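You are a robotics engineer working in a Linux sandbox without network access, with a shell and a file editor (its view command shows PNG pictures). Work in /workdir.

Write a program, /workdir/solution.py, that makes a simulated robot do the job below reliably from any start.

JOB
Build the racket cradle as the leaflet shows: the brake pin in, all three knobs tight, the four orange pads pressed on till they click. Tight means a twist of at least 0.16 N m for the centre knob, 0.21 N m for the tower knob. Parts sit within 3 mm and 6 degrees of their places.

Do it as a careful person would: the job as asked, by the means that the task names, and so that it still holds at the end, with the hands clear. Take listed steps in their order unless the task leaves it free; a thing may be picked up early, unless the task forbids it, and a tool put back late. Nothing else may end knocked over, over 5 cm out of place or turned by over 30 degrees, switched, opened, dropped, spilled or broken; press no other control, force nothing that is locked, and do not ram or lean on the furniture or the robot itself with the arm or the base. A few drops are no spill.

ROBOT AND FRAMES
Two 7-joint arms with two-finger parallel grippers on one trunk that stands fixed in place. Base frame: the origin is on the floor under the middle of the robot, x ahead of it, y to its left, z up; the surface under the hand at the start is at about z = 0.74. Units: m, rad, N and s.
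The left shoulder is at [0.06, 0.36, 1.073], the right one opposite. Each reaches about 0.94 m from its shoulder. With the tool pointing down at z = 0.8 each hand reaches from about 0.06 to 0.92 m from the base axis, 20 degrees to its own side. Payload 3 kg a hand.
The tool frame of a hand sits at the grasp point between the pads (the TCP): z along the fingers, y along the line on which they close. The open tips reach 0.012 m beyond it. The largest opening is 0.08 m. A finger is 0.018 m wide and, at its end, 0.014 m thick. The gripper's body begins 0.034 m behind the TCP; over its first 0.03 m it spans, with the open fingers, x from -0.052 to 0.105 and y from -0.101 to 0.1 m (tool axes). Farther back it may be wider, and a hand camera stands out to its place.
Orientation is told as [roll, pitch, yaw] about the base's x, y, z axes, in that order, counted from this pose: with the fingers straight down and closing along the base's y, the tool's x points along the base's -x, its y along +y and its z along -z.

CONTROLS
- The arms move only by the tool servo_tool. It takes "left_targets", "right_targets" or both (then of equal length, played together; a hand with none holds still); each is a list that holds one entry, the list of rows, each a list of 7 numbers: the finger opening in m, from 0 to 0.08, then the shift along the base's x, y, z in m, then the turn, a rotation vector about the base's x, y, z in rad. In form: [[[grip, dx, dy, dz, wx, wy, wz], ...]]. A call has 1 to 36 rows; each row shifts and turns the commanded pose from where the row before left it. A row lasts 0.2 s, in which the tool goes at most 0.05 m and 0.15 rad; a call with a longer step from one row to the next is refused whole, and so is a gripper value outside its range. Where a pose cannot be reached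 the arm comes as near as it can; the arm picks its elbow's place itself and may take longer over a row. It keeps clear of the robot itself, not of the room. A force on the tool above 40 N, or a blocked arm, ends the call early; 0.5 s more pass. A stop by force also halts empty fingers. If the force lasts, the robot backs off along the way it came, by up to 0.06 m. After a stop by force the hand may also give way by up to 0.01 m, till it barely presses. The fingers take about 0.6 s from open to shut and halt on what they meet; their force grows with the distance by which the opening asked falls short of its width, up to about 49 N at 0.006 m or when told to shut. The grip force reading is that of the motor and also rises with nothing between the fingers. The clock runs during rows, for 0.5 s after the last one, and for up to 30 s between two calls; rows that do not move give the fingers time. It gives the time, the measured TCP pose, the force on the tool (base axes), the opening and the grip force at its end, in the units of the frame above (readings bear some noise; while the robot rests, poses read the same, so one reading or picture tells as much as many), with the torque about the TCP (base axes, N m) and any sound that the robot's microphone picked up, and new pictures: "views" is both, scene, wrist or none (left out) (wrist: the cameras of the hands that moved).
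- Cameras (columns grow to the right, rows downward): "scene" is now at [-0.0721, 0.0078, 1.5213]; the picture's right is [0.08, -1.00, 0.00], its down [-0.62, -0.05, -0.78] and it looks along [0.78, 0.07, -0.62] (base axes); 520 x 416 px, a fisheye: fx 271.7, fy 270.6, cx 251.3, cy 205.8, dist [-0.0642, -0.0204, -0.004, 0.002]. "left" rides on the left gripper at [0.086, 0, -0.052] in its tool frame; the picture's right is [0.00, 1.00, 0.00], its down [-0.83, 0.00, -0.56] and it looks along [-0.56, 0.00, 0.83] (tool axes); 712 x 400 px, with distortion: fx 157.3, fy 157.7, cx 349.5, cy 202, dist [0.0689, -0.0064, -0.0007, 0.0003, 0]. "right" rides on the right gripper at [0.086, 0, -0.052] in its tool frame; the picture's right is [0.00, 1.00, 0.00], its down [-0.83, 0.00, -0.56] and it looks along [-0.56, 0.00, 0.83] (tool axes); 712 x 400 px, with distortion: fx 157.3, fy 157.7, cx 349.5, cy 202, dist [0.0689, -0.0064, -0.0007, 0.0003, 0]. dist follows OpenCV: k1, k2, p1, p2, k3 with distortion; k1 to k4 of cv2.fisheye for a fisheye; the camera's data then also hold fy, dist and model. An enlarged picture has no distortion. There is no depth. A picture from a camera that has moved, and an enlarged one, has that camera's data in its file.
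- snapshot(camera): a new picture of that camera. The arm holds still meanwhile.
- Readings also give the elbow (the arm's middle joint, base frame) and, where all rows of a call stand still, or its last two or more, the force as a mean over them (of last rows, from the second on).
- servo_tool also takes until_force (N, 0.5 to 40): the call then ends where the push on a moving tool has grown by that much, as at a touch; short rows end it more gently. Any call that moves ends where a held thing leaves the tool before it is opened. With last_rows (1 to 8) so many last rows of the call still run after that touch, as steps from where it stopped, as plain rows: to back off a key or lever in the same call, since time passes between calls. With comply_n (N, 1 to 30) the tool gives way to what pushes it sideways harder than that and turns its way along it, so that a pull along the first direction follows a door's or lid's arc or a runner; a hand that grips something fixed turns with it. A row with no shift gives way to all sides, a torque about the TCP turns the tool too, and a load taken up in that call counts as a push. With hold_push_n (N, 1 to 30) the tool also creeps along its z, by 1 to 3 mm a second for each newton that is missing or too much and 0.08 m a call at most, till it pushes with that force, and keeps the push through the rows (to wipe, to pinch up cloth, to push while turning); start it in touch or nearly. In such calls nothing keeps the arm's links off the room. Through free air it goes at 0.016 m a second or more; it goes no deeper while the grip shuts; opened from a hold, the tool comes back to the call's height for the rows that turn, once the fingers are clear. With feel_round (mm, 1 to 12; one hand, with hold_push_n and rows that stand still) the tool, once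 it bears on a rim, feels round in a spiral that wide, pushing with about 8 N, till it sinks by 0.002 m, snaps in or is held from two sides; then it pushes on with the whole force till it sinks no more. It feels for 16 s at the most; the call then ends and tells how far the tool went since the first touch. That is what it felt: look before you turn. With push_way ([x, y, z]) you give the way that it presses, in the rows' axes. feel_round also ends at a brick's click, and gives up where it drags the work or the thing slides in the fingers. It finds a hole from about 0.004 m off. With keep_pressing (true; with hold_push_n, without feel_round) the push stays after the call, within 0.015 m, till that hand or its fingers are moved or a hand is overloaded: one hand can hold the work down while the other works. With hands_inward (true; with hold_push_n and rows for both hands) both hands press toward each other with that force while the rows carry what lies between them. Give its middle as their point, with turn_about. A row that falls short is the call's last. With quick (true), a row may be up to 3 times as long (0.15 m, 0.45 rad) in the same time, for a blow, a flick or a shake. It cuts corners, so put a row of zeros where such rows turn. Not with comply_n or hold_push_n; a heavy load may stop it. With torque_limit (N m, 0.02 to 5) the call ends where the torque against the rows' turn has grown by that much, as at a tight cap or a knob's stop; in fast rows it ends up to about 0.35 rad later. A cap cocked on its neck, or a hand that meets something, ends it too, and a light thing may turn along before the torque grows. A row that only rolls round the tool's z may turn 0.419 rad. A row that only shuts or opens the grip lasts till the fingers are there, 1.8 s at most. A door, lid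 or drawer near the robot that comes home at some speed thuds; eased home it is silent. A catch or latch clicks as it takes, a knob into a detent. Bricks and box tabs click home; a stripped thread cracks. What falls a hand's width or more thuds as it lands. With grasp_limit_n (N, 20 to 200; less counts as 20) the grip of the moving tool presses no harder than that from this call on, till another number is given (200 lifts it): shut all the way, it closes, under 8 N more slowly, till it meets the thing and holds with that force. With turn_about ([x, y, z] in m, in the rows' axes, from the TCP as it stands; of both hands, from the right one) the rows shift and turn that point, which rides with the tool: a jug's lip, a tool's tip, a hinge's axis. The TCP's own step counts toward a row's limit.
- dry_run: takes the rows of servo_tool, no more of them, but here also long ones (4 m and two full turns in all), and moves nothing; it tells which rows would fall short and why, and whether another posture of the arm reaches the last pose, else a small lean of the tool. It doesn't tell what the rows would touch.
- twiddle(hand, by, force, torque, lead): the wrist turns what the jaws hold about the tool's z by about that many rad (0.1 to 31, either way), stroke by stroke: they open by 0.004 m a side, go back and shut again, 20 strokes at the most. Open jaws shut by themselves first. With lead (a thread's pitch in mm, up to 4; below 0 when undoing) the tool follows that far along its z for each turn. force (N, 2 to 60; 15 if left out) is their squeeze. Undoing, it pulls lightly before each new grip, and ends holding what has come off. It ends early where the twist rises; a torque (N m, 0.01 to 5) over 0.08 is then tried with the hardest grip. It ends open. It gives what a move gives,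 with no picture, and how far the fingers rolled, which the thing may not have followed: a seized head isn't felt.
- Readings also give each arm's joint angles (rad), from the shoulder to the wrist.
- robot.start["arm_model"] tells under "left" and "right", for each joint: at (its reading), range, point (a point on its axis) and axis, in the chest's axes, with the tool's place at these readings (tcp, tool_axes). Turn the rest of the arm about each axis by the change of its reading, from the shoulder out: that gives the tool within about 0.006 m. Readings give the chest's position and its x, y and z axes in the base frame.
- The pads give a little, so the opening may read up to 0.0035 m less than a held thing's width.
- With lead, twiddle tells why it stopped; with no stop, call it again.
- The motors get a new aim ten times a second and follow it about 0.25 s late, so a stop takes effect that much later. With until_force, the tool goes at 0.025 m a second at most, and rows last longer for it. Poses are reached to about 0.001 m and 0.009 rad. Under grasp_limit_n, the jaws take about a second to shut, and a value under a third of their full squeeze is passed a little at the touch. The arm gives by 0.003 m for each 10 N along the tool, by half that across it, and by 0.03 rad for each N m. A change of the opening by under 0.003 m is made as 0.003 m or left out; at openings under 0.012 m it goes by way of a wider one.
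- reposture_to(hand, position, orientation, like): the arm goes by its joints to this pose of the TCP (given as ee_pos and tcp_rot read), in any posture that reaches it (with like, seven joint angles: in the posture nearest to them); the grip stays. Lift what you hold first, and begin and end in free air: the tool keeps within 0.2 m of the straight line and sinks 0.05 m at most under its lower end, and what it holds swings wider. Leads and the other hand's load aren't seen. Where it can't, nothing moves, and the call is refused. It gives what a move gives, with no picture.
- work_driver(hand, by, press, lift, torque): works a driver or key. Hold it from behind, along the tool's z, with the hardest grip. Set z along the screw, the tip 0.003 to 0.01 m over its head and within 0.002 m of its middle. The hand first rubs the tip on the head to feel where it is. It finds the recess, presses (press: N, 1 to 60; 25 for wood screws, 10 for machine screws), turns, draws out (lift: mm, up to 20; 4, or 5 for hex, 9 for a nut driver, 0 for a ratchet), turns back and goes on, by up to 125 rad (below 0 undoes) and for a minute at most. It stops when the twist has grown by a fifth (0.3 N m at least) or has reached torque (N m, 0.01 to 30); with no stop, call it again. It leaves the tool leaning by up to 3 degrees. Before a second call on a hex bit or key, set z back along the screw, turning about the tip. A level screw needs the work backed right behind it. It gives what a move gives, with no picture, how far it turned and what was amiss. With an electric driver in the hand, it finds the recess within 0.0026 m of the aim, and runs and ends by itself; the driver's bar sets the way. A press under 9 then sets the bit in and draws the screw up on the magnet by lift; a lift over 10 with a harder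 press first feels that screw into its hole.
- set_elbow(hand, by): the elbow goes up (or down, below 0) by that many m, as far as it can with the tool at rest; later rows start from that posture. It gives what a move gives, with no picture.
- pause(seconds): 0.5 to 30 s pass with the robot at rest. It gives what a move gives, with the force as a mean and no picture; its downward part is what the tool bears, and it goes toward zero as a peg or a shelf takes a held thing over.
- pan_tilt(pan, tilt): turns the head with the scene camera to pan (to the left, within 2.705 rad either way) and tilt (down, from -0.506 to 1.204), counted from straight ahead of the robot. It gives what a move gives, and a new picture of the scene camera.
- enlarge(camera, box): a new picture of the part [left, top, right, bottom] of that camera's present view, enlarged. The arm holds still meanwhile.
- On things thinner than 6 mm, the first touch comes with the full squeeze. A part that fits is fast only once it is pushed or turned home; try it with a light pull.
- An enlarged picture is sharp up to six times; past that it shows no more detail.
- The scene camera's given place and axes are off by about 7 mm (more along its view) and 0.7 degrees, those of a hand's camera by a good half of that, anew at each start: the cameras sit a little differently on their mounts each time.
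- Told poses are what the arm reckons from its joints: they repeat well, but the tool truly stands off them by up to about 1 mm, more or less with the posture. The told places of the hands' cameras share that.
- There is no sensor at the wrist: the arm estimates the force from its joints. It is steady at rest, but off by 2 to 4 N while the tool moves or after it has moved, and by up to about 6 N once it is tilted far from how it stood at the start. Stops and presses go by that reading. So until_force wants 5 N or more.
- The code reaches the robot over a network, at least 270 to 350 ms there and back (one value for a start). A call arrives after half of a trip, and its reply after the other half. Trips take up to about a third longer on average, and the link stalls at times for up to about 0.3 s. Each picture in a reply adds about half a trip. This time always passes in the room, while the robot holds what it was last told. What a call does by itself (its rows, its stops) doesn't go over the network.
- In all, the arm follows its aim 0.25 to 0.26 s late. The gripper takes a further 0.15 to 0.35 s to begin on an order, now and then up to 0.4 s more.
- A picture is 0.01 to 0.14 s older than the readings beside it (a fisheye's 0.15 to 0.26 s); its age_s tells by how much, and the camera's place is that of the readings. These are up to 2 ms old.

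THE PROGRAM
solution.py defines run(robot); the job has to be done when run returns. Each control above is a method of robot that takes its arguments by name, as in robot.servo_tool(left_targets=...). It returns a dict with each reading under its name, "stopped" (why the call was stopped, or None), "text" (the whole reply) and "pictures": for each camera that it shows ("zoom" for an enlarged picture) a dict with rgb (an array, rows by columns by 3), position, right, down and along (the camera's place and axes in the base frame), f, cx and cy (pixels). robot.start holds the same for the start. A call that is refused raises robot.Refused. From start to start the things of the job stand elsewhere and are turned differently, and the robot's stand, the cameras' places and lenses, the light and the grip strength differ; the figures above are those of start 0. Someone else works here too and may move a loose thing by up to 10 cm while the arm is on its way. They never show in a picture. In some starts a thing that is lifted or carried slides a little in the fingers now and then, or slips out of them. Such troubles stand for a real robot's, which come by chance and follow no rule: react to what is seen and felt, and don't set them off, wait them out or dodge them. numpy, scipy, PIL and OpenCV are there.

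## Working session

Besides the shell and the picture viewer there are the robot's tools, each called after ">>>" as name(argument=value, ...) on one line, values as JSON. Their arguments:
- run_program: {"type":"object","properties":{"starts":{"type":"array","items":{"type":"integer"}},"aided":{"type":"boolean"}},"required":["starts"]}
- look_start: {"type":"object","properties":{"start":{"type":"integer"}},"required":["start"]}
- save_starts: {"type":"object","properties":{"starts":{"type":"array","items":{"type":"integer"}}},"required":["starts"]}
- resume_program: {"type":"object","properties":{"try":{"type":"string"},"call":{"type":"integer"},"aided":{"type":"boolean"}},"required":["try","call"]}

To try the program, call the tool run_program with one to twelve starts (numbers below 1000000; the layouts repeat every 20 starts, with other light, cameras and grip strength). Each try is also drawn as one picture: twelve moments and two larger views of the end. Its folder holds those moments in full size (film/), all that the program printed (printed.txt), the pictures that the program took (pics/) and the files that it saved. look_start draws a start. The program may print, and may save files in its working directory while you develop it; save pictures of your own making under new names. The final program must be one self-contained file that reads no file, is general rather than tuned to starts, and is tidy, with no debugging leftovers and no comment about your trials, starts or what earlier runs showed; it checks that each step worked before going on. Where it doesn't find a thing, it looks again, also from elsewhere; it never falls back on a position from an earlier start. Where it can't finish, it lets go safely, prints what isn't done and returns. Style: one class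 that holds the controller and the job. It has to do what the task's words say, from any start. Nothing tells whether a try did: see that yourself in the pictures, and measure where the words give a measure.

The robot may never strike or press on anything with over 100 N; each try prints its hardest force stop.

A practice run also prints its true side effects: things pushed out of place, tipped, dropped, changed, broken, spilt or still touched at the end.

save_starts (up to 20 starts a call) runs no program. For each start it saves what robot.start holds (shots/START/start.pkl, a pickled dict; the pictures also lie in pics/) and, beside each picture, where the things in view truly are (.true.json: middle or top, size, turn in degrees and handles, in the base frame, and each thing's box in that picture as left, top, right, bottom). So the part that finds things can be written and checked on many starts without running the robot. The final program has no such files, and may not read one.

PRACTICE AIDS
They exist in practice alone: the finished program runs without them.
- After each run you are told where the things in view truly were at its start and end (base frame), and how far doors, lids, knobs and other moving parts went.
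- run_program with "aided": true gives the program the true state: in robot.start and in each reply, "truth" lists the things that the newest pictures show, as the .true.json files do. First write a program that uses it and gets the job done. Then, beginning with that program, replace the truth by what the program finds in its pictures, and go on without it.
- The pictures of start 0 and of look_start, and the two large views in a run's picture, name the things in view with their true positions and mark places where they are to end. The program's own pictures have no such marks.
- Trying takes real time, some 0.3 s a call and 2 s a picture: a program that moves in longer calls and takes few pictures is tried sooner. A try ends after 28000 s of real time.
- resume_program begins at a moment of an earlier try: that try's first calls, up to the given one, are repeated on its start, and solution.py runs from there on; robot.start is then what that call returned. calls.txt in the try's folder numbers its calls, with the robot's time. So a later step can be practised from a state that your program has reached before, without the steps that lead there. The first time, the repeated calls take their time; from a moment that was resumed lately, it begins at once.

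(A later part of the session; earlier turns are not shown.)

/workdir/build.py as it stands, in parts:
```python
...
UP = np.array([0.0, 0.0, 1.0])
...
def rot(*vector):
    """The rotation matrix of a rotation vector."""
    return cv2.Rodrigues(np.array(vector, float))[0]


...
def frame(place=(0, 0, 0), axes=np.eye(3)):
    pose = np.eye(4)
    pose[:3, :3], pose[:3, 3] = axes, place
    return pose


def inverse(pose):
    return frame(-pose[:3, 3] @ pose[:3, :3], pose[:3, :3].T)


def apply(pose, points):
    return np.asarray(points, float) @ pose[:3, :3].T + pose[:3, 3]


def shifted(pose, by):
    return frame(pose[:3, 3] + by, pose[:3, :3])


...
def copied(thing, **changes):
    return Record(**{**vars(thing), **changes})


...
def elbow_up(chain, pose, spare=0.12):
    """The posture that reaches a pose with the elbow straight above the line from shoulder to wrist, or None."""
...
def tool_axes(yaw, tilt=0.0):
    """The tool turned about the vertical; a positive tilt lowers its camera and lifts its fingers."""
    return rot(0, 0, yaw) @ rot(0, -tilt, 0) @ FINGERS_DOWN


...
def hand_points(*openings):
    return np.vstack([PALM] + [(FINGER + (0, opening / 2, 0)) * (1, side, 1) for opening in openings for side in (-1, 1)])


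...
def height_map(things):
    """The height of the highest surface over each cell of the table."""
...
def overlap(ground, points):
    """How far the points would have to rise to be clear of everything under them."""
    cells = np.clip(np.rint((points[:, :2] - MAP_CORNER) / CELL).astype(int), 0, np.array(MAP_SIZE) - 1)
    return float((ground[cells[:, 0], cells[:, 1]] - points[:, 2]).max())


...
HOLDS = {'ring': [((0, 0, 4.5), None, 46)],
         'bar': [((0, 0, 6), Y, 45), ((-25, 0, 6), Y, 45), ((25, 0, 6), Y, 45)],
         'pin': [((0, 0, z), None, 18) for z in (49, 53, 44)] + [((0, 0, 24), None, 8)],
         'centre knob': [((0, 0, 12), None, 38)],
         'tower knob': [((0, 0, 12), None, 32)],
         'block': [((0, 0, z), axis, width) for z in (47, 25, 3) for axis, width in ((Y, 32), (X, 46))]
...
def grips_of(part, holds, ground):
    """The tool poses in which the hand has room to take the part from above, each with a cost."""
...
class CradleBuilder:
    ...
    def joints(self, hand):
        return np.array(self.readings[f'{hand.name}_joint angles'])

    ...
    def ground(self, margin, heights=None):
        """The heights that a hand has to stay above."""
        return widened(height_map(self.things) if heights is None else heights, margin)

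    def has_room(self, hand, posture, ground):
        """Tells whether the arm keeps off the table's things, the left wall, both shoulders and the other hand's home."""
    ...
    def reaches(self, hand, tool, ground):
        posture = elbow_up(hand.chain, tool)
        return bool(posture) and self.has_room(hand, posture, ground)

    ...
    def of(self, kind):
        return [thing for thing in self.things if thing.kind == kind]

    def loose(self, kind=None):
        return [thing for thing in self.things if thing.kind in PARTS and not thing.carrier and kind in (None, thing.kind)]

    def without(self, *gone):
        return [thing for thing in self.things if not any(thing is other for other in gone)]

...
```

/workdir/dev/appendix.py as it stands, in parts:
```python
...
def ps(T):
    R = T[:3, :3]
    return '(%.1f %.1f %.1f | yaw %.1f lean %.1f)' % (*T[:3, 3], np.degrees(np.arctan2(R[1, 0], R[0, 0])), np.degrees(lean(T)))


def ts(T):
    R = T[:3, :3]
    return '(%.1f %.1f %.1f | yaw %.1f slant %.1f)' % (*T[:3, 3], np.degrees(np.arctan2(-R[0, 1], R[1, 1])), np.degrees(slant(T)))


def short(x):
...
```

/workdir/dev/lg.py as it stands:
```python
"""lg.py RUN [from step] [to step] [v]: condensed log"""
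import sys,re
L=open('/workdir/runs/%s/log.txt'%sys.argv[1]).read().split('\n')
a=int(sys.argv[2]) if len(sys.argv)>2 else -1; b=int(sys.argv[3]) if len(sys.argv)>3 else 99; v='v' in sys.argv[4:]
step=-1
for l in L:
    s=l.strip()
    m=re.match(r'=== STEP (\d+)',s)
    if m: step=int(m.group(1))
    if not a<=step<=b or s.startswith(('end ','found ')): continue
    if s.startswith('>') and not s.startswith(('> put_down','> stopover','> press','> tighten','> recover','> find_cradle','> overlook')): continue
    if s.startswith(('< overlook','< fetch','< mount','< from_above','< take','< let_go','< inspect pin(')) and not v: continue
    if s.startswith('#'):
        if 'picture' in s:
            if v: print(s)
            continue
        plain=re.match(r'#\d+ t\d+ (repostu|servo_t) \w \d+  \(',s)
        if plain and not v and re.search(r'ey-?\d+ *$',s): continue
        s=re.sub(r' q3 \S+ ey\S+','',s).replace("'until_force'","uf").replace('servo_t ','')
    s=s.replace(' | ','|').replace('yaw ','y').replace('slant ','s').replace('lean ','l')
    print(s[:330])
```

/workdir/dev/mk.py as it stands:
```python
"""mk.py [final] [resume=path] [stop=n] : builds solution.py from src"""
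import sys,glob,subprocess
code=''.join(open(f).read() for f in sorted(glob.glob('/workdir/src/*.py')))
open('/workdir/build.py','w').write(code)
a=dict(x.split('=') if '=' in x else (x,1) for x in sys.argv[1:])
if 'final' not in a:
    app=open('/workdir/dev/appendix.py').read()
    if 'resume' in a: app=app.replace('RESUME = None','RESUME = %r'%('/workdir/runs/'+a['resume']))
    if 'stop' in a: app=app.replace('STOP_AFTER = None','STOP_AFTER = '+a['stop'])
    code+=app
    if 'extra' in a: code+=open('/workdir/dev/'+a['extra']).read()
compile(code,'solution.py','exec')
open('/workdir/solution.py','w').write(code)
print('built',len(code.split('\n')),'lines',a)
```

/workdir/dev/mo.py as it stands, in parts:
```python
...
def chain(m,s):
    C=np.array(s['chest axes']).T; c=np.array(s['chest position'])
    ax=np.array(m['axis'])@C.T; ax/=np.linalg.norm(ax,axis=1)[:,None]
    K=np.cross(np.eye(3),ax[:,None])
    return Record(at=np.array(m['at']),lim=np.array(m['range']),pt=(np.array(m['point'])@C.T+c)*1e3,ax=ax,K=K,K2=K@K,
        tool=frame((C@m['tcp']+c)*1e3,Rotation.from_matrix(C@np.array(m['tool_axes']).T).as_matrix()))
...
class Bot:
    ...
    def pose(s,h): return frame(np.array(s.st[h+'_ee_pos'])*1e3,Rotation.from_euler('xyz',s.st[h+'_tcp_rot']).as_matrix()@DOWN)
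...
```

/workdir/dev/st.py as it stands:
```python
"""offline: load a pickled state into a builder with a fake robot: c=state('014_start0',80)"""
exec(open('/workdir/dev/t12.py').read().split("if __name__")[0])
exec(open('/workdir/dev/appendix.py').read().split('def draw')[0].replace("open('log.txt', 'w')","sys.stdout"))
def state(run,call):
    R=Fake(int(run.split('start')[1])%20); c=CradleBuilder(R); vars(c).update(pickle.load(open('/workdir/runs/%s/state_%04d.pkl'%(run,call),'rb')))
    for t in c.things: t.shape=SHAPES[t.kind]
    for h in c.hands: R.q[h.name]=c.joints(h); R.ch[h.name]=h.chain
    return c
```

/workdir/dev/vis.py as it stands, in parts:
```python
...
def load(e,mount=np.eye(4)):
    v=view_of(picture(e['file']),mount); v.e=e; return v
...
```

```bash
cd /workdir && grep -n -B7 -A3 "REFUSED" runs/023_start5/log.txt | head -30 | cut -c1-260; grep -n "finds no way" runs/023_start*/log.txt | head -20
```

```text
3807-      #757 t1852 servo_t r 14  (329.7 271.3 889.1 | yaw -179.8 slant 0.2) w48.4 F[0, -1, -2] Tz-0.06 q3 0.67 ey-166  
3808-      #758 t1869 twiddle r 0 {'by': 2.0, 'force': 25, 'torque': 0.4, 'lead': 1.0} (328.3 270.7 889.3 | yaw 135.2 slant 0.3) w46.2 F[0, -1, 1] Tz-0.12 q3 0.54 ey-158 the twist at the wrist rose to the torque asked for fingers rolled: 1.379 | strokes: 2
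3809-      #759 t1871 servo_t r 3  (328.5 270.6 914.4 | yaw 135.2 slant 0.3) w46.2 F[-1, -1, 0] Tz-0.04 q3 0.55 ey-165  
3810-    < tighten True 
3811-    > flatten tower knob(329.8 270.8 879.5 | yaw 87.8 lean 0.9) s0.80
3812-    > height_over tower knob(329.8 270.8 879.5 | yaw 87.8 lean 0.9) s0.80
3813-      #760 t1872 servo_t r 1  (328.4 270.9 923.1 | yaw 135.2 slant 0.3) w46.2 F[0, -1, -2] Tz-0.12 q3 0.56 ey-167  
3814:      #761 reposture_to REFUSED it found no way there; nothing moved
3815-      ! RuntimeError the right arm cannot change its posture: it found no way there; nothing moved
3816-    ! RuntimeError the right arm cannot change its posture: it found no way there; nothing moved
3817-  > recover
3818-  > secure tower knob(329.8 270.8 879.5 | yaw 87.8 lean 0.9) s0.80 (160.0 0.0 84.0 | yaw 0.0 lean 0.0)
3819-    > height_over tower knob(329.8 270.8 879.5 | yaw 87.8 lean 0.9) s0.80
3820:      #762 reposture_to REFUSED it found no way there; nothing moved
3821-      ! RuntimeError the right arm cannot change its posture: it found no way there; nothing moved
3822-    ! RuntimeError the right arm cannot change its posture: it found no way there; nothing moved
3823-  > recover
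3824-  > secure tower knob(329.8 270.8 879.5 | yaw 87.8 lean 0.9) s0.80 (160.0 0.0 84.0 | yaw 0.0 lean 0.0)
3825-    > height_over tower knob(329.8 270.8 879.5 | yaw 87.8 lean 0.9) s0.80
3826:      #763 reposture_to REFUSED it found no way there; nothing moved
3827-      ! RuntimeError the right arm cannot change its posture: it found no way there; nothing moved
3828-    ! RuntimeError the right arm cannot change its posture: it found no way there; nothing moved
3829-  > recover
3830-  > secure tower knob(329.8 270.8 879.5 | yaw 87.8 lean 0.9) s0.80 (160.0 0.0 84.0 | yaw 0.0 lean 0.0)
3831-    > height_over tower knob(329.8 270.8 879.5 | yaw 87.8 lean 0.9) s0.80
3832:      #764 reposture_to REFUSED it found no way there; nothing moved
3833-      ! RuntimeError the right arm cannot change its posture: it found no way there; nothing moved
3834-    ! RuntimeError the right arm cannot change its posture: it found no way there; nothing moved
3835-  > recover
3836-  > secure tower knob(329.8 270.8 879.5 | yaw 87.8 lean 0.9) s0.80 (160.0 0.0 84.0 | yaw 0.0 lean 0.0)
runs/023_start0/log.txt:785:      ! RuntimeError the left arm finds no way
runs/023_start0/log.txt:786:    ! RuntimeError the left arm finds no way
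runs/023_start5/log.txt:3458:      ! RuntimeError the left arm finds no way
runs/023_start5/log.txt:3459:    ! RuntimeError the left arm finds no way
runs/023_start5/log.txt:3475:      ! RuntimeError the left arm finds no way
runs/023_start5/log.txt:3476:    ! RuntimeError the left arm finds no way
runs/023_start5/log.txt:3492:      ! RuntimeError the left arm finds no way
runs/023_start5/log.txt:3493:    ! RuntimeError the left arm finds no way
runs/023_start5/log.txt:3509:      ! RuntimeError the left arm finds no way
runs/023_start5/log.txt:3510:    ! RuntimeError the left arm finds no way
```

```bash
cd /workdir && cat > /tmp/t.py <<'E'
exec(open('/workdir/dev/st.py').read())
for run,call in (('023_start5',267),('023_start6',274)):
    c=state(run,call)
    print(run, short(c.base), short(c.of('bar')[0]), c.bounds.tolist())
    for t in c.things:
        if t.kind in('arm','support','leaflet','left tray','right tray'): print('  ',short(t),bool(t.carrier))
    bar=c.of('bar')[0]; g=c.ground(5)
    for sx,yaw0 in ((160,0),(-160,np.pi)):
        seat=bar.pose@frame((sx,0,62),rot(0,0,yaw0))
        for h in c.hands:
            s=''
            for yaw in np.arange(-12,12)*np.pi/12:
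                T=frame(seat[:3,3]+(0,0,14),tool_axes(yaw)); p=elbow_up(h.chain,T)
                s+= 'i' if not p else ('.' if c.has_room(h,p,g) else 'r')
            print('  seat',ps(seat),h.name,s)
print(c.left.chain.limits, c.right.chain.limits)
E
python /tmp/t.py
```

```text
023_start5 base(426.7 143.7 739.9 | yaw 128.0 lean 0.0) s0.76 bar(427.3 144.3 788.0 | yaw 127.8 lean 0.0) s0.83 [[290.2080289855498, -554.6732412419431], [1100.0, 705.3267587580569]]
   left tray(511.2 460.3 740.0 | yaw -4.5 lean 0.0) s0.59 False
   right tray(489.4 -204.7 740.0 | yaw -0.0 lean 0.0) s0.62 False
   leaflet(748.1 122.4 740.0 | yaw -5.7 lean 0.0) s0.98 False
   arm(579.3 491.6 747.8 | yaw 176.4 lean 0.0) s0.66 False
   arm(518.4 561.0 748.4 | yaw -11.1 lean 0.2) s0.61 False
   support(391.5 502.6 747.9 | yaw -94.4 lean 0.1) s0.76 False
   support(481.3 409.4 747.9 | yaw 60.4 lean 0.1) s0.76 False
  seat (329.3 270.8 850.0 | yaw 127.8 lean 0.0) left iiiiiiiiiiiiiiiiiiiiiiii
  seat (329.3 270.8 850.0 | yaw 127.8 lean 0.0) right ......iii...............
  seat (525.4 17.9 850.0 | yaw -52.2 lean 0.0) left ..................iii...
  seat (525.4 17.9 850.0 | yaw -52.2 lean 0.0) right .....iii................
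023_start6 base(480.4 206.1 740.0 | yaw -108.3 lean 0.0) s0.58 bar(482.3 207.4 789.3 | yaw 72.4 lean 0.2) s0.83 [[343.39553858569735, -550.096997523157], [1100.0, 789.903002476843]]
   left tray(552.5 481.7 740.0 | yaw -1.8 lean 0.0) s0.85 False
   right tray(536.2 -206.1 740.0 | yaw -1.8 lean 0.0) s0.50 False
   leaflet(802.9 72.9 740.0 | yaw -5.7 lean 0.0) s1.00 False
   support(449.0 514.9 747.6 | yaw 53.9 lean 0.0) s0.76 False
   support(383.3 601.9 740.0 | yaw 66.7 lean 0.0) s0.65 False
   arm(536.3 465.3 747.8 | yaw -1.4 lean 0.1) s0.82 False
   arm(530.8 360.7 854.5 | yaw 73.5 lean 6.6) s0.79 True
  seat (530.8 360.0 851.0 | yaw 72.4 lean 0.2) left ....................iii.
  seat (530.8 360.0 851.0 | yaw 72.4 lean 0.2) right iiiiiiiiiiiiiiiiiiiiiiii
  seat (434.2 54.9 851.6 | yaw -107.6 lean 0.2) left .................iii....
  seat (434.2 54.9 851.6 | yaw -107.6 lean 0.2) right .....iii................
[[-2.86234  2.86234]
 [-1.72788  1.72788]
 [-2.86234  2.86234]
 [ 0.10472  3.03687]
 [-2.86234  2.86234]
 [-0.57596  3.12414]
 [-3.64774  2.07694]] [[-2.86234  2.86234]
 [-1.72788  1.72788]
 [-2.86234  2.86234]
 [ 0.10472  3.03687]
 [-2.86234  2.86234]
 [-0.57596  3.12414]
 [-3.64774  2.07694]]
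```

```bash
cd /workdir && python dev/lg.py 023_start6 7 7 | cut -c1-200 | head -12; cat > /tmp/t.py <<'E'
exec(open('/workdir/dev/st.py').read())
c=state('023_start6',274); bar=c.of('bar')[0]; part=c.loose('arm')[0]
seat=bar.pose@frame((-160,0,62),rot(0,0,np.pi))
for dz in (0,-1):
  p=copied(part,pose=shifted(part.pose,dz*UP)); others=c.without(part); H=height_map(others)
  G=grips_of(p,HOLDS['arm'],H); print(len(G))
  for g in G:
    put=seat@inverse(p.pose)@g.tool
    pts=apply(put,hand_points(g.opening,g.width))
    print(ts(g.tool),g.width,g.opening,'c%.2f'%g.cost,'rise',[round(overlap(c.ground(m,H),pts),1) for m in (5,2)],'reach',c.reaches(c.left,g.tool,c.ground(5,H)),c.reaches(c.left,put,c.ground(5,H)), ts(put))
c=state('023_start5',267)
for spare in (.1,.05,0,-.1):
    p=elbow_up(c.left.chain,frame((329,271,864),tool_axes(0)),spare); print(spare,p and p.joints.round(2))
E
python /tmp/t.py
```

```text
=== STEP 7 arm resume at call 274 cpu 24
< inspect arm(537.1 465.2 748.0|y-1.4 l0.3) s0.77 arm(537.1 465.2 748.0|y-1.4 l0.3) s0.77
> stopover arm(537.1 465.2 748.0|y-1.4 l0.3) s0.77 arr(1, 4, 4)
! RuntimeError no way is found to take the arm
> recover
< inspect arm(537.0 465.2 748.3|y-1.4 l0.3) s0.79 arm(537.0 465.2 748.3|y-1.4 l0.3) s0.79
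> stopover arm(537.0 465.2 748.3|y-1.4 l0.3) s0.79 arr(1, 4, 4)
! RuntimeError no way is found to take the arm
> recover
< inspect arm(537.3 465.2 748.1|y-1.4 l0.1) s0.78 arm(537.3 465.2 748.0|y-1.4 l0.3) s0.78
> stopover arm(537.3 465.2 748.1|y-1.4 l0.1) s0.78 arr(1, 4, 4)
! RuntimeError no way is found to take the arm
0
0
0.1 None
0.05 None
0 None
-0.1 [ 0.32 -0.32  0.    3.09  0.    0.37  0.32]
```

```bash
cd /workdir && python - <<'E'
import pickle
S=pickle.load(open('runs/023_start6/shots.pkl','rb'))
print([(s['n'],s['tag'],s['call']) for s in S if 270<s['call']<300])
E
python dev/show.py 023_start6 $(python -c "
import pickle
S=pickle.load(open('runs/023_start6/shots.pkl','rb'))
print(*[s['n'] for s in S if 274<s['call']<300][:2])") label
```

```text
[(68, 'secure/height_over', 274), (69, 'fetch/inspect', 276), (70, 'fetch/inspect', 278), (71, 'fetch/inspect', 280), (72, 'fetch/inspect', 282), (73, 'fetch/inspect', 284), (74, 'fetch/inspect', 286), (75, 'fetch/inspect', 288), (76, 'fetch/inspect', 290), (77, 'fetch/inspect', 292), (78, 'fetch/inspect', 294), (79, 'fetch/inspect', 296), (80, 'fetch/inspect', 298)]
```

View /tmp/a.png

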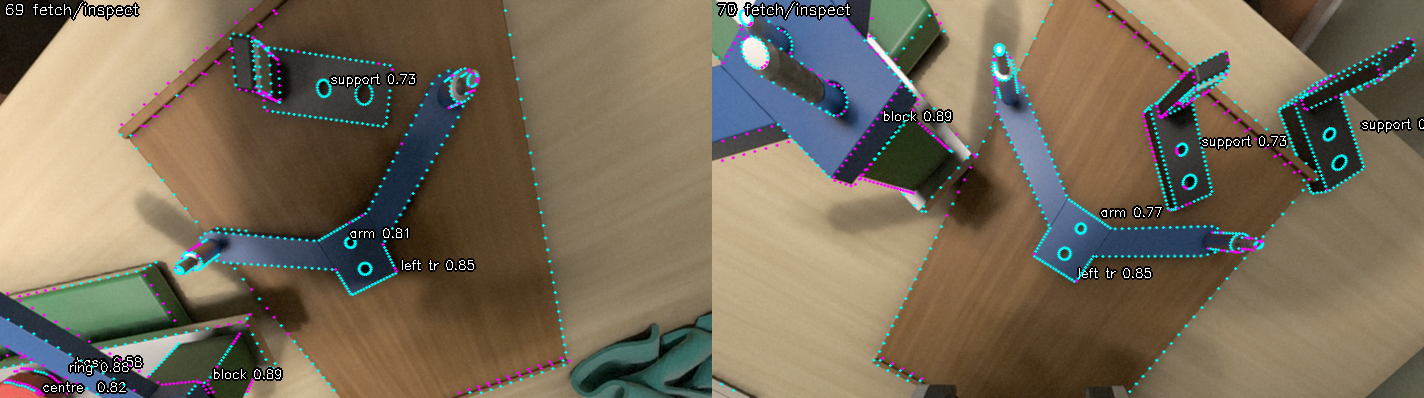

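```bash
cd /workdir && python dev/mk.py stop=0
```

```text
built 2034 lines {'stop': '0'}
```

>>> run_program(starts=[1,9,10,11,12,13,14,15,16,17,18,19])

```text
start 1: the program ran to its end; ended at 68 s after 33 calls; force stops 0; side effects: none; picture: runs/024_start1/film.png
truly, at the start (base frame, m): cradle base middle [0.577, 0.127, 0.78], turned 130.0 degrees; thrust ring middle [0.752, -0.205, 0.752], turned 90.0 degrees; turntable bar middle [0.775, 0.134, 0.79], turned -103.0 degrees; brake pin middle [0.537, -0.184, 0.757], turned -10.0 degrees; tower block middle [0.68, -0.149, 0.773], turned -90.0 degrees; shoulder arm middle [0.754, 0.459, 0.776], turned -1.0 degrees; head support middle [0.543, 0.518, 0.775], turned -91.0 degrees; tower block middle [0.596, -0.308, 0.773], turned -159.0 degrees; shoulder arm middle [0.639, 0.462, 0.776], turned -1.0 degrees; head support middle [0.541, 0.413, 0.775], turned -91.0 degrees; centre knob middle [0.691, -0.286, 0.757], turned 3.0 degrees; tower knob middle [0.521, -0.248, 0.757], turned -101.0 degrees; shoulder pad middle [0.528, -0.111, 0.761], turned -97.0 degrees; shoulder pad middle [0.622, -0.201, 0.761], turned -138.0 degrees; tower knob middle [0.759, -0.309, 0.757], turned 178.0 degrees; shoulder pad middle [0.529, -0.302, 0.761], turned 27.0 degrees
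truly, at the end (base frame, m): cradle base middle [0.577, 0.127, 0.78], turned 130.0 degrees; thrust ring middle [0.752, -0.205, 0.752], turned 90.0 degrees; turntable bar middle [0.775, 0.134, 0.79], turned -103.0 degrees; brake pin middle [0.537, -0.184, 0.757], turned -10.0 degrees; tower block middle [0.68, -0.149, 0.773], turned -90.0 degrees; shoulder arm middle [0.754, 0.459, 0.776], turned -1.0 degrees; head support middle [0.543, 0.518, 0.775], turned -91.0 degrees; tower block middle [0.596, -0.308, 0.773], turned -159.0 degrees; shoulder arm middle [0.639, 0.462, 0.776], turned -1.0 degrees; head support middle [0.541, 0.413, 0.775], turned -91.0 degrees; centre knob middle [0.691, -0.286, 0.757], turned 3.0 degrees; tower knob middle [0.521, -0.248, 0.757], turned -101.0 degrees; shoulder pad middle [0.528, -0.111, 0.761], turned -97.0 degrees; shoulder pad middle [0.622, -0.201, 0.761], turned -138.0 degrees; tower knob middle [0.759, -0.309, 0.757], turned 178.0 degrees; shoulder pad middle [0.529, -0.302, 0.761], turned 27.0 degrees
Stopped: dev stop. Not done: ring, bar, pin, centre knob, block, block, arm, arm, support, support, tower knob, tower knob, pad, pad, pad, pad.
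calls 33 clock 68 cpu 10 MB 193

start 9: the program ran to its end; ended at 67 s after 33 calls; force stops 0; side effects: none; picture: runs/024_start9/film.png
truly, at the start (base frame, m): cradle base middle [0.518, 0.03, 0.78], turned -90.0 degrees; thrust ring middle [0.702, -0.205, 0.752], turned 90.0 degrees; turntable bar middle [0.728, 0.119, 0.79], turned -80.0 degrees; brake pin middle [0.702, -0.27, 0.776], turned 90.0 degrees; tower block middle [0.638, -0.157, 0.773], turned 60.0 degrees; shoulder arm middle [0.711, 0.449, 0.776], turned 2.0 degrees; head support middle [0.488, 0.554, 0.775], turned -53.0 degrees; tower block middle [0.614, -0.302, 0.773], turned 106.0 degrees; shoulder arm middle [0.596, 0.445, 0.776], turned 2.0 degrees; head support middle [0.5, 0.426, 0.775], turned -48.0 degrees; centre knob middle [0.702, -0.14, 0.757], turned 90.0 degrees; tower knob middle [0.576, -0.156, 0.757], turned -35.0 degrees; shoulder pad middle [0.483, -0.127, 0.761], turned 90.0 degrees; shoulder pad middle [0.483, -0.179, 0.761], turned 90.0 degrees; tower knob middle [0.616, -0.233, 0.757], turned 102.0 degrees; shoulder pad middle [0.534, -0.215, 0.761], turned -89.0 degrees
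truly, at the end (base frame, m): cradle base middle [0.518, 0.03, 0.78], turned -90.0 degrees; thrust ring middle [0.702, -0.205, 0.752], turned 90.0 degrees; turntable bar middle [0.728, 0.119, 0.79], turned -80.0 degrees; brake pin middle [0.702, -0.27, 0.776], turned 90.0 degrees; tower block middle [0.638, -0.157, 0.773], turned 60.0 degrees; shoulder arm middle [0.711, 0.449, 0.776], turned 2.0 degrees; head support middle [0.488, 0.554, 0.775], turned -53.0 degrees; tower block middle [0.614, -0.302, 0.773], turned 106.0 degrees; shoulder arm middle [0.596, 0.445, 0.776], turned 2.0 degrees; head support middle [0.5, 0.426, 0.775], turned -48.0 degrees; centre knob middle [0.702, -0.14, 0.757], turned 90.0 degrees; tower knob middle [0.576, -0.156, 0.757], turned -35.0 degrees; shoulder pad middle [0.483, -0.127, 0.761], turned 90.0 degrees; shoulder pad middle [0.483, -0.179, 0.761], turned 90.0 degrees; tower knob middle [0.616, -0.233, 0.757], turned 102.0 degrees; shoulder pad middle [0.534, -0.215, 0.761], turned -89.0 degrees
Stopped: dev stop. Not done: ring, bar, pin, centre knob, block, block, arm, arm, support, support, tower knob, tower knob, pad, pad, pad, pad.
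calls 33 clock 67 cpu 11 MB 195

start 10: the program ran to its end; ended at 64 s after 33 calls; force stops 0; side effects: none; picture: runs/024_start10/film.png
truly, at the start (base frame, m): cradle base middle [0.431, 0.084, 0.78], turned -117.0 degrees; thrust ring middle [0.592, -0.223, 0.752], turned -90.0 degrees; turntable bar middle [0.627, 0.117, 0.79], turned -78.0 degrees; brake pin middle [0.541, -0.282, 0.756], turned -16.0 degrees; tower block middle [0.475, -0.144, 0.773], turned -91.0 degrees; shoulder arm middle [0.586, 0.487, 0.776], turned 7.0 degrees; head support middle [0.369, 0.515, 0.775], turned -83.0 degrees; tower block middle [0.517, -0.211, 0.773], turned 4.0 degrees; shoulder arm middle [0.472, 0.473, 0.776], turned 7.0 degrees; head support middle [0.387, 0.365, 0.775], turned -9.0 degrees; centre knob middle [0.602, -0.14, 0.757], turned 90.0 degrees; tower knob middle [0.38, -0.17, 0.757], turned -113.0 degrees; shoulder pad middle [0.483, -0.086, 0.753], turned -24.0 degrees; shoulder pad middle [0.438, -0.211, 0.761], turned 91.0 degrees; tower knob middle [0.455, -0.255, 0.757], turned 90.0 degrees; shoulder pad middle [0.498, -0.299, 0.761], turned -87.0 degrees
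truly, at the end (base frame, m): cradle base middle [0.431, 0.084, 0.78], turned -117.0 degrees; thrust ring middle [0.592, -0.223, 0.752], turned -90.0 degrees; turntable bar middle [0.627, 0.117, 0.79], turned -78.0 degrees; brake pin middle [0.541, -0.282, 0.756], turned -16.0 degrees; tower block middle [0.475, -0.144, 0.773], turned -91.0 degrees; shoulder arm middle [0.586, 0.487, 0.776], turned 7.0 degrees; head support middle [0.369, 0.515, 0.775], turned -83.0 degrees; tower block middle [0.517, -0.211, 0.773], turned 4.0 degrees; shoulder arm middle [0.472, 0.473, 0.776], turned 7.0 degrees; head support middle [0.387, 0.365, 0.775], turned -9.0 degrees; centre knob middle [0.602, -0.14, 0.757], turned 90.0 degrees; tower knob middle [0.38, -0.17, 0.757], turned -113.0 degrees; shoulder pad middle [0.483, -0.086, 0.753], turned -24.0 degrees; shoulder pad middle [0.438, -0.211, 0.761], turned 91.0 degrees; tower knob middle [0.455, -0.255, 0.757], turned 90.0 degrees; shoulder pad middle [0.498, -0.299, 0.761], turned -87.0 degrees
Stopped: dev stop. Not done: ring, bar, pin, centre knob, block, block, arm, arm, support, support, tower knob, tower knob, pad, pad, pad, pad.
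calls 33 clock 64 cpu 11 MB 196

start 11: the program ran to its end; ended at 63 s after 33 calls; force stops 0; side effects: none; picture: runs/024_start11/film.png
truly, at the start (base frame, m): cradle base middle [0.597, 0.182, 0.78], turned -44.0 degrees; thrust ring middle [0.752, -0.205, 0.752], turned 90.0 degrees; turntable bar middle [0.81, 0.108, 0.79], turned -80.0 degrees; brake pin middle [0.69, -0.256, 0.757], turned -63.0 degrees; tower block middle [0.68, -0.149, 0.773], turned -90.0 degrees; shoulder arm middle [0.727, 0.478, 0.776], turned 8.0 degrees; head support middle [0.491, 0.611, 0.752], turned -171.0 degrees; tower block middle [0.547, -0.282, 0.773], turned -171.0 degrees; shoulder arm middle [0.613, 0.462, 0.776], turned 8.0 degrees; head support middle [0.524, 0.398, 0.775], turned -82.0 degrees; centre knob middle [0.732, -0.144, 0.757], turned -85.0 degrees; tower knob middle [0.623, -0.14, 0.757], turned -179.0 degrees; shoulder pad middle [0.473, -0.238, 0.753], turned 70.0 degrees; shoulder pad middle [0.58, -0.21, 0.761], turned -29.0 degrees; tower knob middle [0.631, -0.235, 0.757], turned 176.0 degrees; shoulder pad middle [0.609, -0.299, 0.761], turned -159.0 degrees
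truly, at the end (base frame, m): cradle base middle [0.597, 0.182, 0.78], turned -44.0 degrees; thrust ring middle [0.752, -0.205, 0.752], turned 90.0 degrees; turntable bar middle [0.81, 0.108, 0.79], turned -80.0 degrees; brake pin middle [0.69, -0.256, 0.757], turned -63.0 degrees; tower block middle [0.68, -0.149, 0.773], turned -90.0 degrees; shoulder arm middle [0.727, 0.478, 0.776], turned 8.0 degrees; head support middle [0.491, 0.611, 0.752], turned -171.0 degrees; tower block middle [0.547, -0.282, 0.773], turned -171.0 degrees; shoulder arm middle [0.613, 0.462, 0.776], turned 8.0 degrees; head support middle [0.524, 0.398, 0.775], turned -82.0 degrees; centre knob middle [0.732, -0.144, 0.757], turned -85.0 degrees; tower knob middle [0.623, -0.14, 0.757], turned -179.0 degrees; shoulder pad middle [0.473, -0.238, 0.753], turned 70.0 degrees; shoulder pad middle [0.58, -0.21, 0.761], turned -29.0 degrees; tower knob middle [0.631, -0.235, 0.757], turned 176.0 degrees; shoulder pad middle [0.609, -0.299, 0.761], turned -159.0 degrees
Stopped: dev stop. Not done: ring, bar, pin, centre knob, block, block, arm, arm, support, support, tower knob, tower knob, pad, pad, pad, pad.
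calls 33 clock 63 cpu 10 MB 194

start 12: the program ran to its end; ended at 70 s after 33 calls; force stops 0; side effects: none; picture: runs/024_start12/film.png
truly, at the start (base frame, m): cradle base middle [0.623, 0.07, 0.78], turned 26.0 degrees; thrust ring middle [0.752, -0.205, 0.752], turned 90.0 degrees; turntable bar middle [0.811, 0.107, 0.79], turned -80.0 degrees; brake pin middle [0.706, -0.203, 0.757], turned -168.0 degrees; tower block middle [0.68, -0.149, 0.773], turned -90.0 degrees; shoulder arm middle [0.732, 0.49, 0.776], turned -4.0 degrees; head support middle [0.514, 0.567, 0.775], turned 67.0 degrees; tower block middle [0.66, -0.291, 0.773], turned -119.0 degrees; shoulder arm middle [0.617, 0.499, 0.776], turned -4.0 degrees; head support middle [0.517, 0.417, 0.775], turned -109.0 degrees; centre knob middle [0.741, -0.137, 0.757], turned 76.0 degrees; tower knob middle [0.595, -0.14, 0.757], turned -151.0 degrees; shoulder pad middle [0.685, -0.086, 0.753], turned 145.0 degrees; shoulder pad middle [0.591, -0.3, 0.761], turned 104.0 degrees; tower knob middle [0.592, -0.247, 0.757], turned -167.0 degrees; shoulder pad middle [0.533, -0.231, 0.761], turned 90.0 degrees
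truly, at the end (base frame, m): cradle base middle [0.623, 0.07, 0.78], turned 26.0 degrees; thrust ring middle [0.752, -0.205, 0.752], turned 90.0 degrees; turntable bar middle [0.811, 0.107, 0.79], turned -80.0 degrees; brake pin middle [0.706, -0.203, 0.757], turned -168.0 degrees; tower block middle [0.68, -0.149, 0.773], turned -90.0 degrees; shoulder arm middle [0.732, 0.49, 0.776], turned -4.0 degrees; head support middle [0.514, 0.567, 0.775], turned 67.0 degrees; tower block middle [0.66, -0.291, 0.773], turned -119.0 degrees; shoulder arm middle [0.617, 0.499, 0.776], turned -4.0 degrees; head support middle [0.517, 0.417, 0.775], turned -109.0 degrees; centre knob middle [0.741, -0.137, 0.757], turned 76.0 degrees; tower knob middle [0.595, -0.14, 0.757], turned -151.0 degrees; shoulder pad middle [0.685, -0.086, 0.753], turned 145.0 degrees; shoulder pad middle [0.591, -0.3, 0.761], turned 104.0 degrees; tower knob middle [0.592, -0.247, 0.757], turned -167.0 degrees; shoulder pad middle [0.533, -0.231, 0.761], turned 90.0 degrees
Stopped: dev stop. Not done: ring, bar, pin, centre knob, block, block, arm, arm, support, support, tower knob, tower knob, pad, pad, pad, pad.
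calls 33 clock 70 cpu 12 MB 194

start 13: the program ran to its end; ended at 79 s after 36 calls; force stops 0; side effects: none; picture: runs/024_start13/film.png
truly, at the start (base frame, m): cradle base middle [0.707, 0.061, 0.78], turned -108.0 degrees; thrust ring middle [0.852, -0.205, 0.752], turned 90.0 degrees; turntable bar middle [0.899, 0.112, 0.79], turned -93.0 degrees; brake pin middle [0.706, -0.202, 0.757], turned 25.0 degrees; tower block middle [0.778, -0.228, 0.773], turned -159.0 degrees; shoulder arm middle [0.873, 0.441, 0.776], turned -6.0 degrees; head support middle [0.667, 0.515, 0.775], turned -96.0 degrees; tower block middle [0.775, -0.289, 0.773], turned -168.0 degrees; shoulder arm middle [0.759, 0.452, 0.776], turned -6.0 degrees; head support middle [0.657, 0.411, 0.775], turned -96.0 degrees; centre knob middle [0.852, -0.14, 0.757], turned 90.0 degrees; tower knob middle [0.695, -0.13, 0.757], turned -137.0 degrees; shoulder pad middle [0.603, -0.191, 0.761], turned -6.0 degrees; shoulder pad middle [0.658, -0.195, 0.761], turned -121.0 degrees; tower knob middle [0.705, -0.255, 0.757], turned 90.0 degrees; shoulder pad middle [0.617, -0.257, 0.761], turned 10.0 degrees
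truly, at the end (base frame, m): cradle base middle [0.707, 0.061, 0.78], turned -108.0 degrees; thrust ring middle [0.852, -0.205, 0.752], turned 90.0 degrees; turntable bar middle [0.899, 0.112, 0.79], turned -93.0 degrees; brake pin middle [0.706, -0.202, 0.757], turned 25.0 degrees; tower block middle [0.778, -0.228, 0.773], turned -159.0 degrees; shoulder arm middle [0.873, 0.441, 0.776], turned -6.0 degrees; head support middle [0.667, 0.515, 0.775], turned -96.0 degrees; tower block middle [0.775, -0.289, 0.773], turned -168.0 degrees; shoulder arm middle [0.759, 0.452, 0.776], turned -6.0 degrees; head support middle [0.657, 0.411, 0.775], turned -96.0 degrees; centre knob middle [0.852, -0.14, 0.757], turned 90.0 degrees; tower knob middle [0.695, -0.13, 0.757], turned -137.0 degrees; shoulder pad middle [0.603, -0.191, 0.761], turned -6.0 degrees; shoulder pad middle [0.658, -0.195, 0.761], turned -121.0 degrees; tower knob middle [0.705, -0.255, 0.757], turned 90.0 degrees; shoulder pad middle [0.617, -0.257, 0.761], turned 10.0 degrees
Stopped: dev stop. Not done: ring, bar, pin, centre knob, block, block, arm, arm, support, support, tower knob, tower knob, pad, pad, pad, pad.
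calls 36 clock 79 cpu 13 MB 195

start 14: the program ran to its end; ended at 69 s after 33 calls; force stops 0; side effects: none; picture: runs/024_start14/film.png
truly, at the start (base frame, m): cradle base middle [0.614, 0.221, 0.78], turned -28.0 degrees; thrust ring middle [0.802, -0.155, 0.752], turned 90.0 degrees; turntable bar middle [0.838, 0.155, 0.79], turned -84.0 degrees; brake pin middle [0.784, -0.239, 0.757], turned 75.0 degrees; tower block middle [0.73, -0.099, 0.773], turned -90.0 degrees; shoulder arm middle [0.792, 0.58, 0.776], turned -7.0 degrees; head support middle [0.582, 0.568, 0.775], turned -92.0 degrees; tower block middle [0.73, -0.209, 0.773], turned -90.0 degrees; shoulder arm middle [0.678, 0.511, 0.776], turned -2.0 degrees; head support middle [0.579, 0.481, 0.775], turned -49.0 degrees; centre knob middle [0.802, -0.09, 0.757], turned 90.0 degrees; tower knob middle [0.74, -0.157, 0.757], turned -3.0 degrees; shoulder pad middle [0.606, -0.072, 0.761], turned -118.0 degrees; shoulder pad middle [0.659, -0.254, 0.761], turned 117.0 degrees; tower knob middle [0.655, -0.205, 0.757], turned 90.0 degrees; shoulder pad middle [0.668, -0.128, 0.761], turned 64.0 degrees
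truly, at the end (base frame, m): cradle base middle [0.614, 0.221, 0.78], turned -28.0 degrees; thrust ring middle [0.802, -0.155, 0.752], turned 90.0 degrees; turntable bar middle [0.838, 0.155, 0.79], turned -84.0 degrees; tower block middle [0.73, -0.099, 0.773], turned -90.0 degrees; shoulder arm middle [0.792, 0.58, 0.776], turned -7.0 degrees; head support middle [0.582, 0.568, 0.775], turned -92.0 degrees; tower block middle [0.73, -0.209, 0.773], turned -90.0 degrees; shoulder arm middle [0.678, 0.511, 0.776], turned -2.0 degrees; head support middle [0.579, 0.481, 0.775], turned -49.0 degrees; centre knob middle [0.802, -0.09, 0.757], turned 90.0 degrees; tower knob middle [0.74, -0.157, 0.757], turned -3.0 degrees; shoulder pad middle [0.606, -0.072, 0.761], turned -118.0 degrees; shoulder pad middle [0.659, -0.254, 0.761], turned 117.0 degrees; tower knob middle [0.655, -0.205, 0.757], turned 90.0 degrees; shoulder pad middle [0.668, -0.128, 0.761], turned 64.0 degrees; shoulder pad middle [0.589, -0.189, 0.761], turned 7.0 degrees
Stopped: dev stop. Not done: ring, bar, pin, centre knob, block, block, arm, arm, support, support, tower knob, tower knob, pad, pad, pad, pad.
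calls 33 clock 68 cpu 11 MB 193

start 15: the program ran to its end; ended at 69 s after 33 calls; force stops 0; side effects: none; picture: runs/024_start15/film.png
truly, at the start (base frame, m): cradle base middle [0.525, 0.22, 0.78], turned -98.0 degrees; thrust ring middle [0.702, -0.155, 0.752], turned 90.0 degrees; turntable bar middle [0.722, 0.176, 0.79], turned -108.0 degrees; brake pin middle [0.498, -0.189, 0.757], turned -50.0 degrees; tower block middle [0.63, -0.099, 0.773], turned -90.0 degrees; shoulder arm middle [0.685, 0.545, 0.776], turned 0.0 degrees; head support middle [0.456, 0.574, 0.775], turned 98.0 degrees; tower block middle [0.613, -0.166, 0.773], turned -77.0 degrees; shoulder arm middle [0.57, 0.545, 0.776], turned 0.0 degrees; head support middle [0.462, 0.485, 0.775], turned -87.0 degrees; centre knob middle [0.702, -0.09, 0.757], turned 90.0 degrees; tower knob middle [0.464, -0.136, 0.757], turned -59.0 degrees; shoulder pad middle [0.555, -0.051, 0.761], turned 143.0 degrees; shoulder pad middle [0.643, -0.258, 0.761], turned 37.0 degrees; tower knob middle [0.543, -0.194, 0.757], turned -95.0 degrees; shoulder pad middle [0.594, -0.281, 0.752], turned 177.0 degrees
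truly, at the end (base frame, m): cradle base middle [0.525, 0.22, 0.78], turned -98.0 degrees; thrust ring middle [0.702, -0.155, 0.752], turned 90.0 degrees; turntable bar middle [0.722, 0.176, 0.79], turned -108.0 degrees; brake pin middle [0.498, -0.189, 0.757], turned -50.0 degrees; tower block middle [0.63, -0.099, 0.773], turned -90.0 degrees; shoulder arm middle [0.685, 0.545, 0.776], turned 0.0 degrees; head support middle [0.456, 0.574, 0.775], turned 98.0 degrees; tower block middle [0.613, -0.166, 0.773], turned -77.0 degrees; shoulder arm middle [0.57, 0.545, 0.776], turned 0.0 degrees; head support middle [0.462, 0.485, 0.775], turned -87.0 degrees; centre knob middle [0.702, -0.09, 0.757], turned 90.0 degrees; tower knob middle [0.464, -0.136, 0.757], turned -59.0 degrees; shoulder pad middle [0.555, -0.051, 0.761], turned 143.0 degrees; shoulder pad middle [0.643, -0.258, 0.761], turned 37.0 degrees; tower knob middle [0.543, -0.194, 0.757], turned -95.0 degrees; shoulder pad middle [0.594, -0.281, 0.752], turned 177.0 degrees
Stopped: dev stop. Not done: ring, bar, pin, centre knob, block, block, arm, arm, support, support, tower knob, tower knob, pad, pad, pad, pad.
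calls 33 clock 69 cpu 11 MB 193

start 16: the program ran to its end; ended at 70 s after 33 calls; force stops 0; side effects: none; picture: runs/024_start16/film.png
truly, at the start (base frame, m): cradle base middle [0.646, 0.141, 0.78], turned -61.0 degrees; thrust ring middle [0.752, -0.155, 0.752], turned 90.0 degrees; turntable bar middle [0.817, 0.171, 0.79], turned -91.0 degrees; brake pin middle [0.731, -0.211, 0.757], turned -19.0 degrees; tower block middle [0.667, -0.146, 0.773], turned -157.0 degrees; shoulder arm middle [0.736, 0.542, 0.776], turned 2.0 degrees; head support middle [0.523, 0.588, 0.775], turned -88.0 degrees; tower block middle [0.68, -0.209, 0.773], turned -90.0 degrees; shoulder arm middle [0.621, 0.538, 0.776], turned 2.0 degrees; head support middle [0.526, 0.483, 0.775], turned -88.0 degrees; centre knob middle [0.752, -0.09, 0.757], turned 90.0 degrees; tower knob middle [0.63, -0.084, 0.757], turned -130.0 degrees; shoulder pad middle [0.505, -0.036, 0.753], turned 61.0 degrees; shoulder pad middle [0.601, -0.137, 0.761], turned -179.0 degrees; tower knob middle [0.582, -0.219, 0.757], turned 16.0 degrees; shoulder pad middle [0.559, -0.163, 0.761], turned -64.0 degrees
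truly, at the end (base frame, m): cradle base middle [0.646, 0.141, 0.78], turned -61.0 degrees; thrust ring middle [0.752, -0.155, 0.752], turned 90.0 degrees; turntable bar middle [0.817, 0.171, 0.79], turned -91.0 degrees; brake pin middle [0.731, -0.211, 0.757], turned -19.0 degrees; tower block middle [0.667, -0.146, 0.773], turned -157.0 degrees; shoulder arm middle [0.736, 0.542, 0.776], turned 2.0 degrees; head support middle [0.523, 0.588, 0.775], turned -88.0 degrees; tower block middle [0.68, -0.209, 0.773], turned -90.0 degrees; shoulder arm middle [0.621, 0.538, 0.776], turned 2.0 degrees; head support middle [0.526, 0.483, 0.775], turned -88.0 degrees; centre knob middle [0.752, -0.09, 0.757], turned 90.0 degrees; tower knob middle [0.63, -0.084, 0.757], turned -130.0 degrees; shoulder pad middle [0.505, -0.036, 0.753], turned 61.0 degrees; shoulder pad middle [0.601, -0.137, 0.761], turned -179.0 degrees; tower knob middle [0.582, -0.219, 0.757], turned 16.0 degrees; shoulder pad middle [0.559, -0.163, 0.761], turned -64.0 degrees
Stopped: dev stop. Not done: ring, bar, pin, centre knob, block, block, arm, arm, support, support, tower knob, tower knob, pad, pad, pad, pad.
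calls 33 clock 69 cpu 10 MB 192

start 17: the program ran to its end; ended at 68 s after 36 calls; force stops 0; side effects: none; picture: runs/024_start17/film.png
truly, at the start (base frame, m): cradle base middle [0.414, 0.001, 0.78], turned 114.0 degrees; thrust ring middle [0.552, -0.405, 0.752], turned 90.0 degrees; turntable bar middle [0.595, -0.103, 0.79], turned -94.0 degrees; brake pin middle [0.361, -0.405, 0.757], turned 136.0 degrees; tower block middle [0.48, -0.349, 0.773], turned -90.0 degrees; shoulder arm middle [0.537, 0.295, 0.776], turned 7.0 degrees; head support middle [0.343, 0.344, 0.775], turned -81.0 degrees; tower block middle [0.501, -0.508, 0.773], turned -90.0 degrees; shoulder arm middle [0.423, 0.281, 0.776], turned 7.0 degrees; head support middle [0.348, 0.195, 0.775], turned 94.0 degrees; centre knob middle [0.552, -0.34, 0.757], turned 90.0 degrees; tower knob middle [0.482, -0.437, 0.757], turned -67.0 degrees; shoulder pad middle [0.295, -0.286, 0.753], turned 74.0 degrees; shoulder pad middle [0.308, -0.414, 0.761], turned 83.0 degrees; tower knob middle [0.405, -0.455, 0.757], turned 90.0 degrees; shoulder pad middle [0.415, -0.414, 0.761], turned 86.0 degrees
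truly, at the end (base frame, m): cradle base middle [0.414, 0.001, 0.78], turned 114.0 degrees; thrust ring middle [0.552, -0.405, 0.752], turned 90.0 degrees; turntable bar middle [0.595, -0.103, 0.79], turned -94.0 degrees; brake pin middle [0.361, -0.405, 0.757], turned 136.0 degrees; tower block middle [0.48, -0.349, 0.773], turned -90.0 degrees; shoulder arm middle [0.537, 0.295, 0.776], turned 7.0 degrees; head support middle [0.343, 0.344, 0.775], turned -81.0 degrees; tower block middle [0.501, -0.508, 0.773], turned -90.0 degrees; shoulder arm middle [0.423, 0.281, 0.776], turned 7.0 degrees; head support middle [0.348, 0.195, 0.775], turned 94.0 degrees; centre knob middle [0.552, -0.34, 0.757], turned 90.0 degrees; tower knob middle [0.482, -0.437, 0.757], turned -67.0 degrees; shoulder pad middle [0.295, -0.286, 0.753], turned 74.0 degrees; shoulder pad middle [0.308, -0.414, 0.761], turned 83.0 degrees; tower knob middle [0.405, -0.455, 0.757], turned 90.0 degrees; shoulder pad middle [0.415, -0.414, 0.761], turned 86.0 degrees
Stopped: dev stop. Not done: ring, bar, pin, centre knob, block, block, arm, arm, support, support, tower knob, tower knob, pad, pad, pad, pad.
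calls 36 clock 68 cpu 12 MB 177

start 18: the program ran to its end; ended at 67 s after 33 calls; force stops 0; side effects: none; picture: runs/024_start18/film.png
truly, at the start (base frame, m): cradle base middle [0.568, 0.168, 0.78], turned 19.0 degrees; thrust ring middle [0.752, -0.205, 0.752], turned 90.0 degrees; turntable bar middle [0.772, 0.118, 0.79], turned 85.0 degrees; brake pin middle [0.55, -0.229, 0.757], turned 103.0 degrees; tower block middle [0.692, -0.204, 0.773], turned -98.0 degrees; shoulder arm middle [0.749, 0.46, 0.776], turned 0.0 degrees; head support middle [0.536, 0.512, 0.775], turned -90.0 degrees; tower block middle [0.67, -0.308, 0.773], turned -21.0 degrees; shoulder arm middle [0.634, 0.459, 0.776], turned 0.0 degrees; head support middle [0.547, 0.39, 0.775], turned 102.0 degrees; centre knob middle [0.752, -0.14, 0.757], turned 90.0 degrees; tower knob middle [0.605, -0.155, 0.757], turned 90.0 degrees; shoulder pad middle [0.598, -0.101, 0.761], turned 176.0 degrees; shoulder pad middle [0.532, -0.273, 0.761], turned -148.0 degrees; tower knob middle [0.606, -0.264, 0.757], turned -171.0 degrees; shoulder pad middle [0.629, -0.208, 0.761], turned 158.0 degrees
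truly, at the end (base frame, m): cradle base middle [0.568, 0.168, 0.78], turned 19.0 degrees; thrust ring middle [0.752, -0.205, 0.752], turned 90.0 degrees; turntable bar middle [0.772, 0.118, 0.79], turned 85.0 degrees; brake pin middle [0.55, -0.229, 0.757], turned 103.0 degrees; tower block middle [0.692, -0.204, 0.773], turned -98.0 degrees; shoulder arm middle [0.749, 0.46, 0.776], turned 0.0 degrees; head support middle [0.536, 0.512, 0.775], turned -90.0 degrees; tower block middle [0.67, -0.308, 0.773], turned -21.0 degrees; shoulder arm middle [0.634, 0.459, 0.776], turned 0.0 degrees; head support middle [0.547, 0.39, 0.775], turned 102.0 degrees; centre knob middle [0.752, -0.14, 0.757], turned 90.0 degrees; tower knob middle [0.605, -0.155, 0.757], turned 90.0 degrees; shoulder pad middle [0.598, -0.101, 0.761], turned 176.0 degrees; shoulder pad middle [0.532, -0.273, 0.761], turned -148.0 degrees; tower knob middle [0.606, -0.264, 0.757], turned -171.0 degrees; shoulder pad middle [0.629, -0.208, 0.761], turned 158.0 degrees
Stopped: dev stop. Not done: ring, bar, pin, centre knob, block, block, arm, arm, support, support, tower knob, tower knob, pad, pad, pad, pad.
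calls 33 clock 67 cpu 11 MB 192

start 19: the program ran to its end; ended at 66 s after 33 calls; force stops 0; side effects: none; picture: runs/024_start19/film.png
truly, at the start (base frame, m): cradle base middle [0.551, 0.199, 0.78], turned 95.0 degrees; thrust ring middle [0.652, -0.155, 0.752], turned 90.0 degrees; turntable bar middle [0.717, 0.163, 0.79], turned -82.0 degrees; brake pin middle [0.475, -0.235, 0.757], turned -73.0 degrees; tower block middle [0.581, -0.145, 0.773], turned -30.0 degrees; shoulder arm middle [0.634, 0.543, 0.776], turned 5.0 degrees; head support middle [0.489, 0.616, 0.775], turned 89.0 degrees; tower block middle [0.58, -0.209, 0.773], turned -90.0 degrees; shoulder arm middle [0.515, 0.461, 0.776], turned -170.0 degrees; head support middle [0.427, 0.474, 0.775], turned -85.0 degrees; centre knob middle [0.652, -0.09, 0.757], turned 90.0 degrees; tower knob middle [0.491, -0.134, 0.757], turned -85.0 degrees; shoulder pad middle [0.433, -0.077, 0.761], turned 90.0 degrees; shoulder pad middle [0.408, -0.128, 0.761], turned 60.0 degrees; tower knob middle [0.534, -0.225, 0.757], turned -173.0 degrees; shoulder pad middle [0.517, -0.083, 0.761], turned -22.0 degrees
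truly, at the end (base frame, m): cradle base middle [0.551, 0.199, 0.78], turned 95.0 degrees; thrust ring middle [0.652, -0.155, 0.752], turned 90.0 degrees; turntable bar middle [0.717, 0.163, 0.79], turned -82.0 degrees; brake pin middle [0.475, -0.235, 0.757], turned -73.0 degrees; tower block middle [0.581, -0.145, 0.773], turned -30.0 degrees; shoulder arm middle [0.634, 0.543, 0.776], turned 5.0 degrees; head support middle [0.489, 0.616, 0.775], turned 89.0 degrees; tower block middle [0.58, -0.209, 0.773], turned -90.0 degrees; shoulder arm middle [0.515, 0.461, 0.776], turned -170.0 degrees; head support middle [0.427, 0.474, 0.775], turned -85.0 degrees; centre knob middle [0.652, -0.09, 0.757], turned 90.0 degrees; tower knob middle [0.491, -0.134, 0.757], turned -85.0 degrees; shoulder pad middle [0.433, -0.077, 0.761], turned 90.0 degrees; shoulder pad middle [0.408, -0.128, 0.761], turned 60.0 degrees; tower knob middle [0.534, -0.225, 0.757], turned -173.0 degrees; shoulder pad middle [0.517, -0.083, 0.761], turned -22.0 degrees
Stopped: dev stop. Not done: ring, bar, pin, centre knob, block, block, arm, arm, support, support, tower knob, tower knob, pad, pad, pad, pad.
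calls 33 clock 65 cpu 12 MB 195
```

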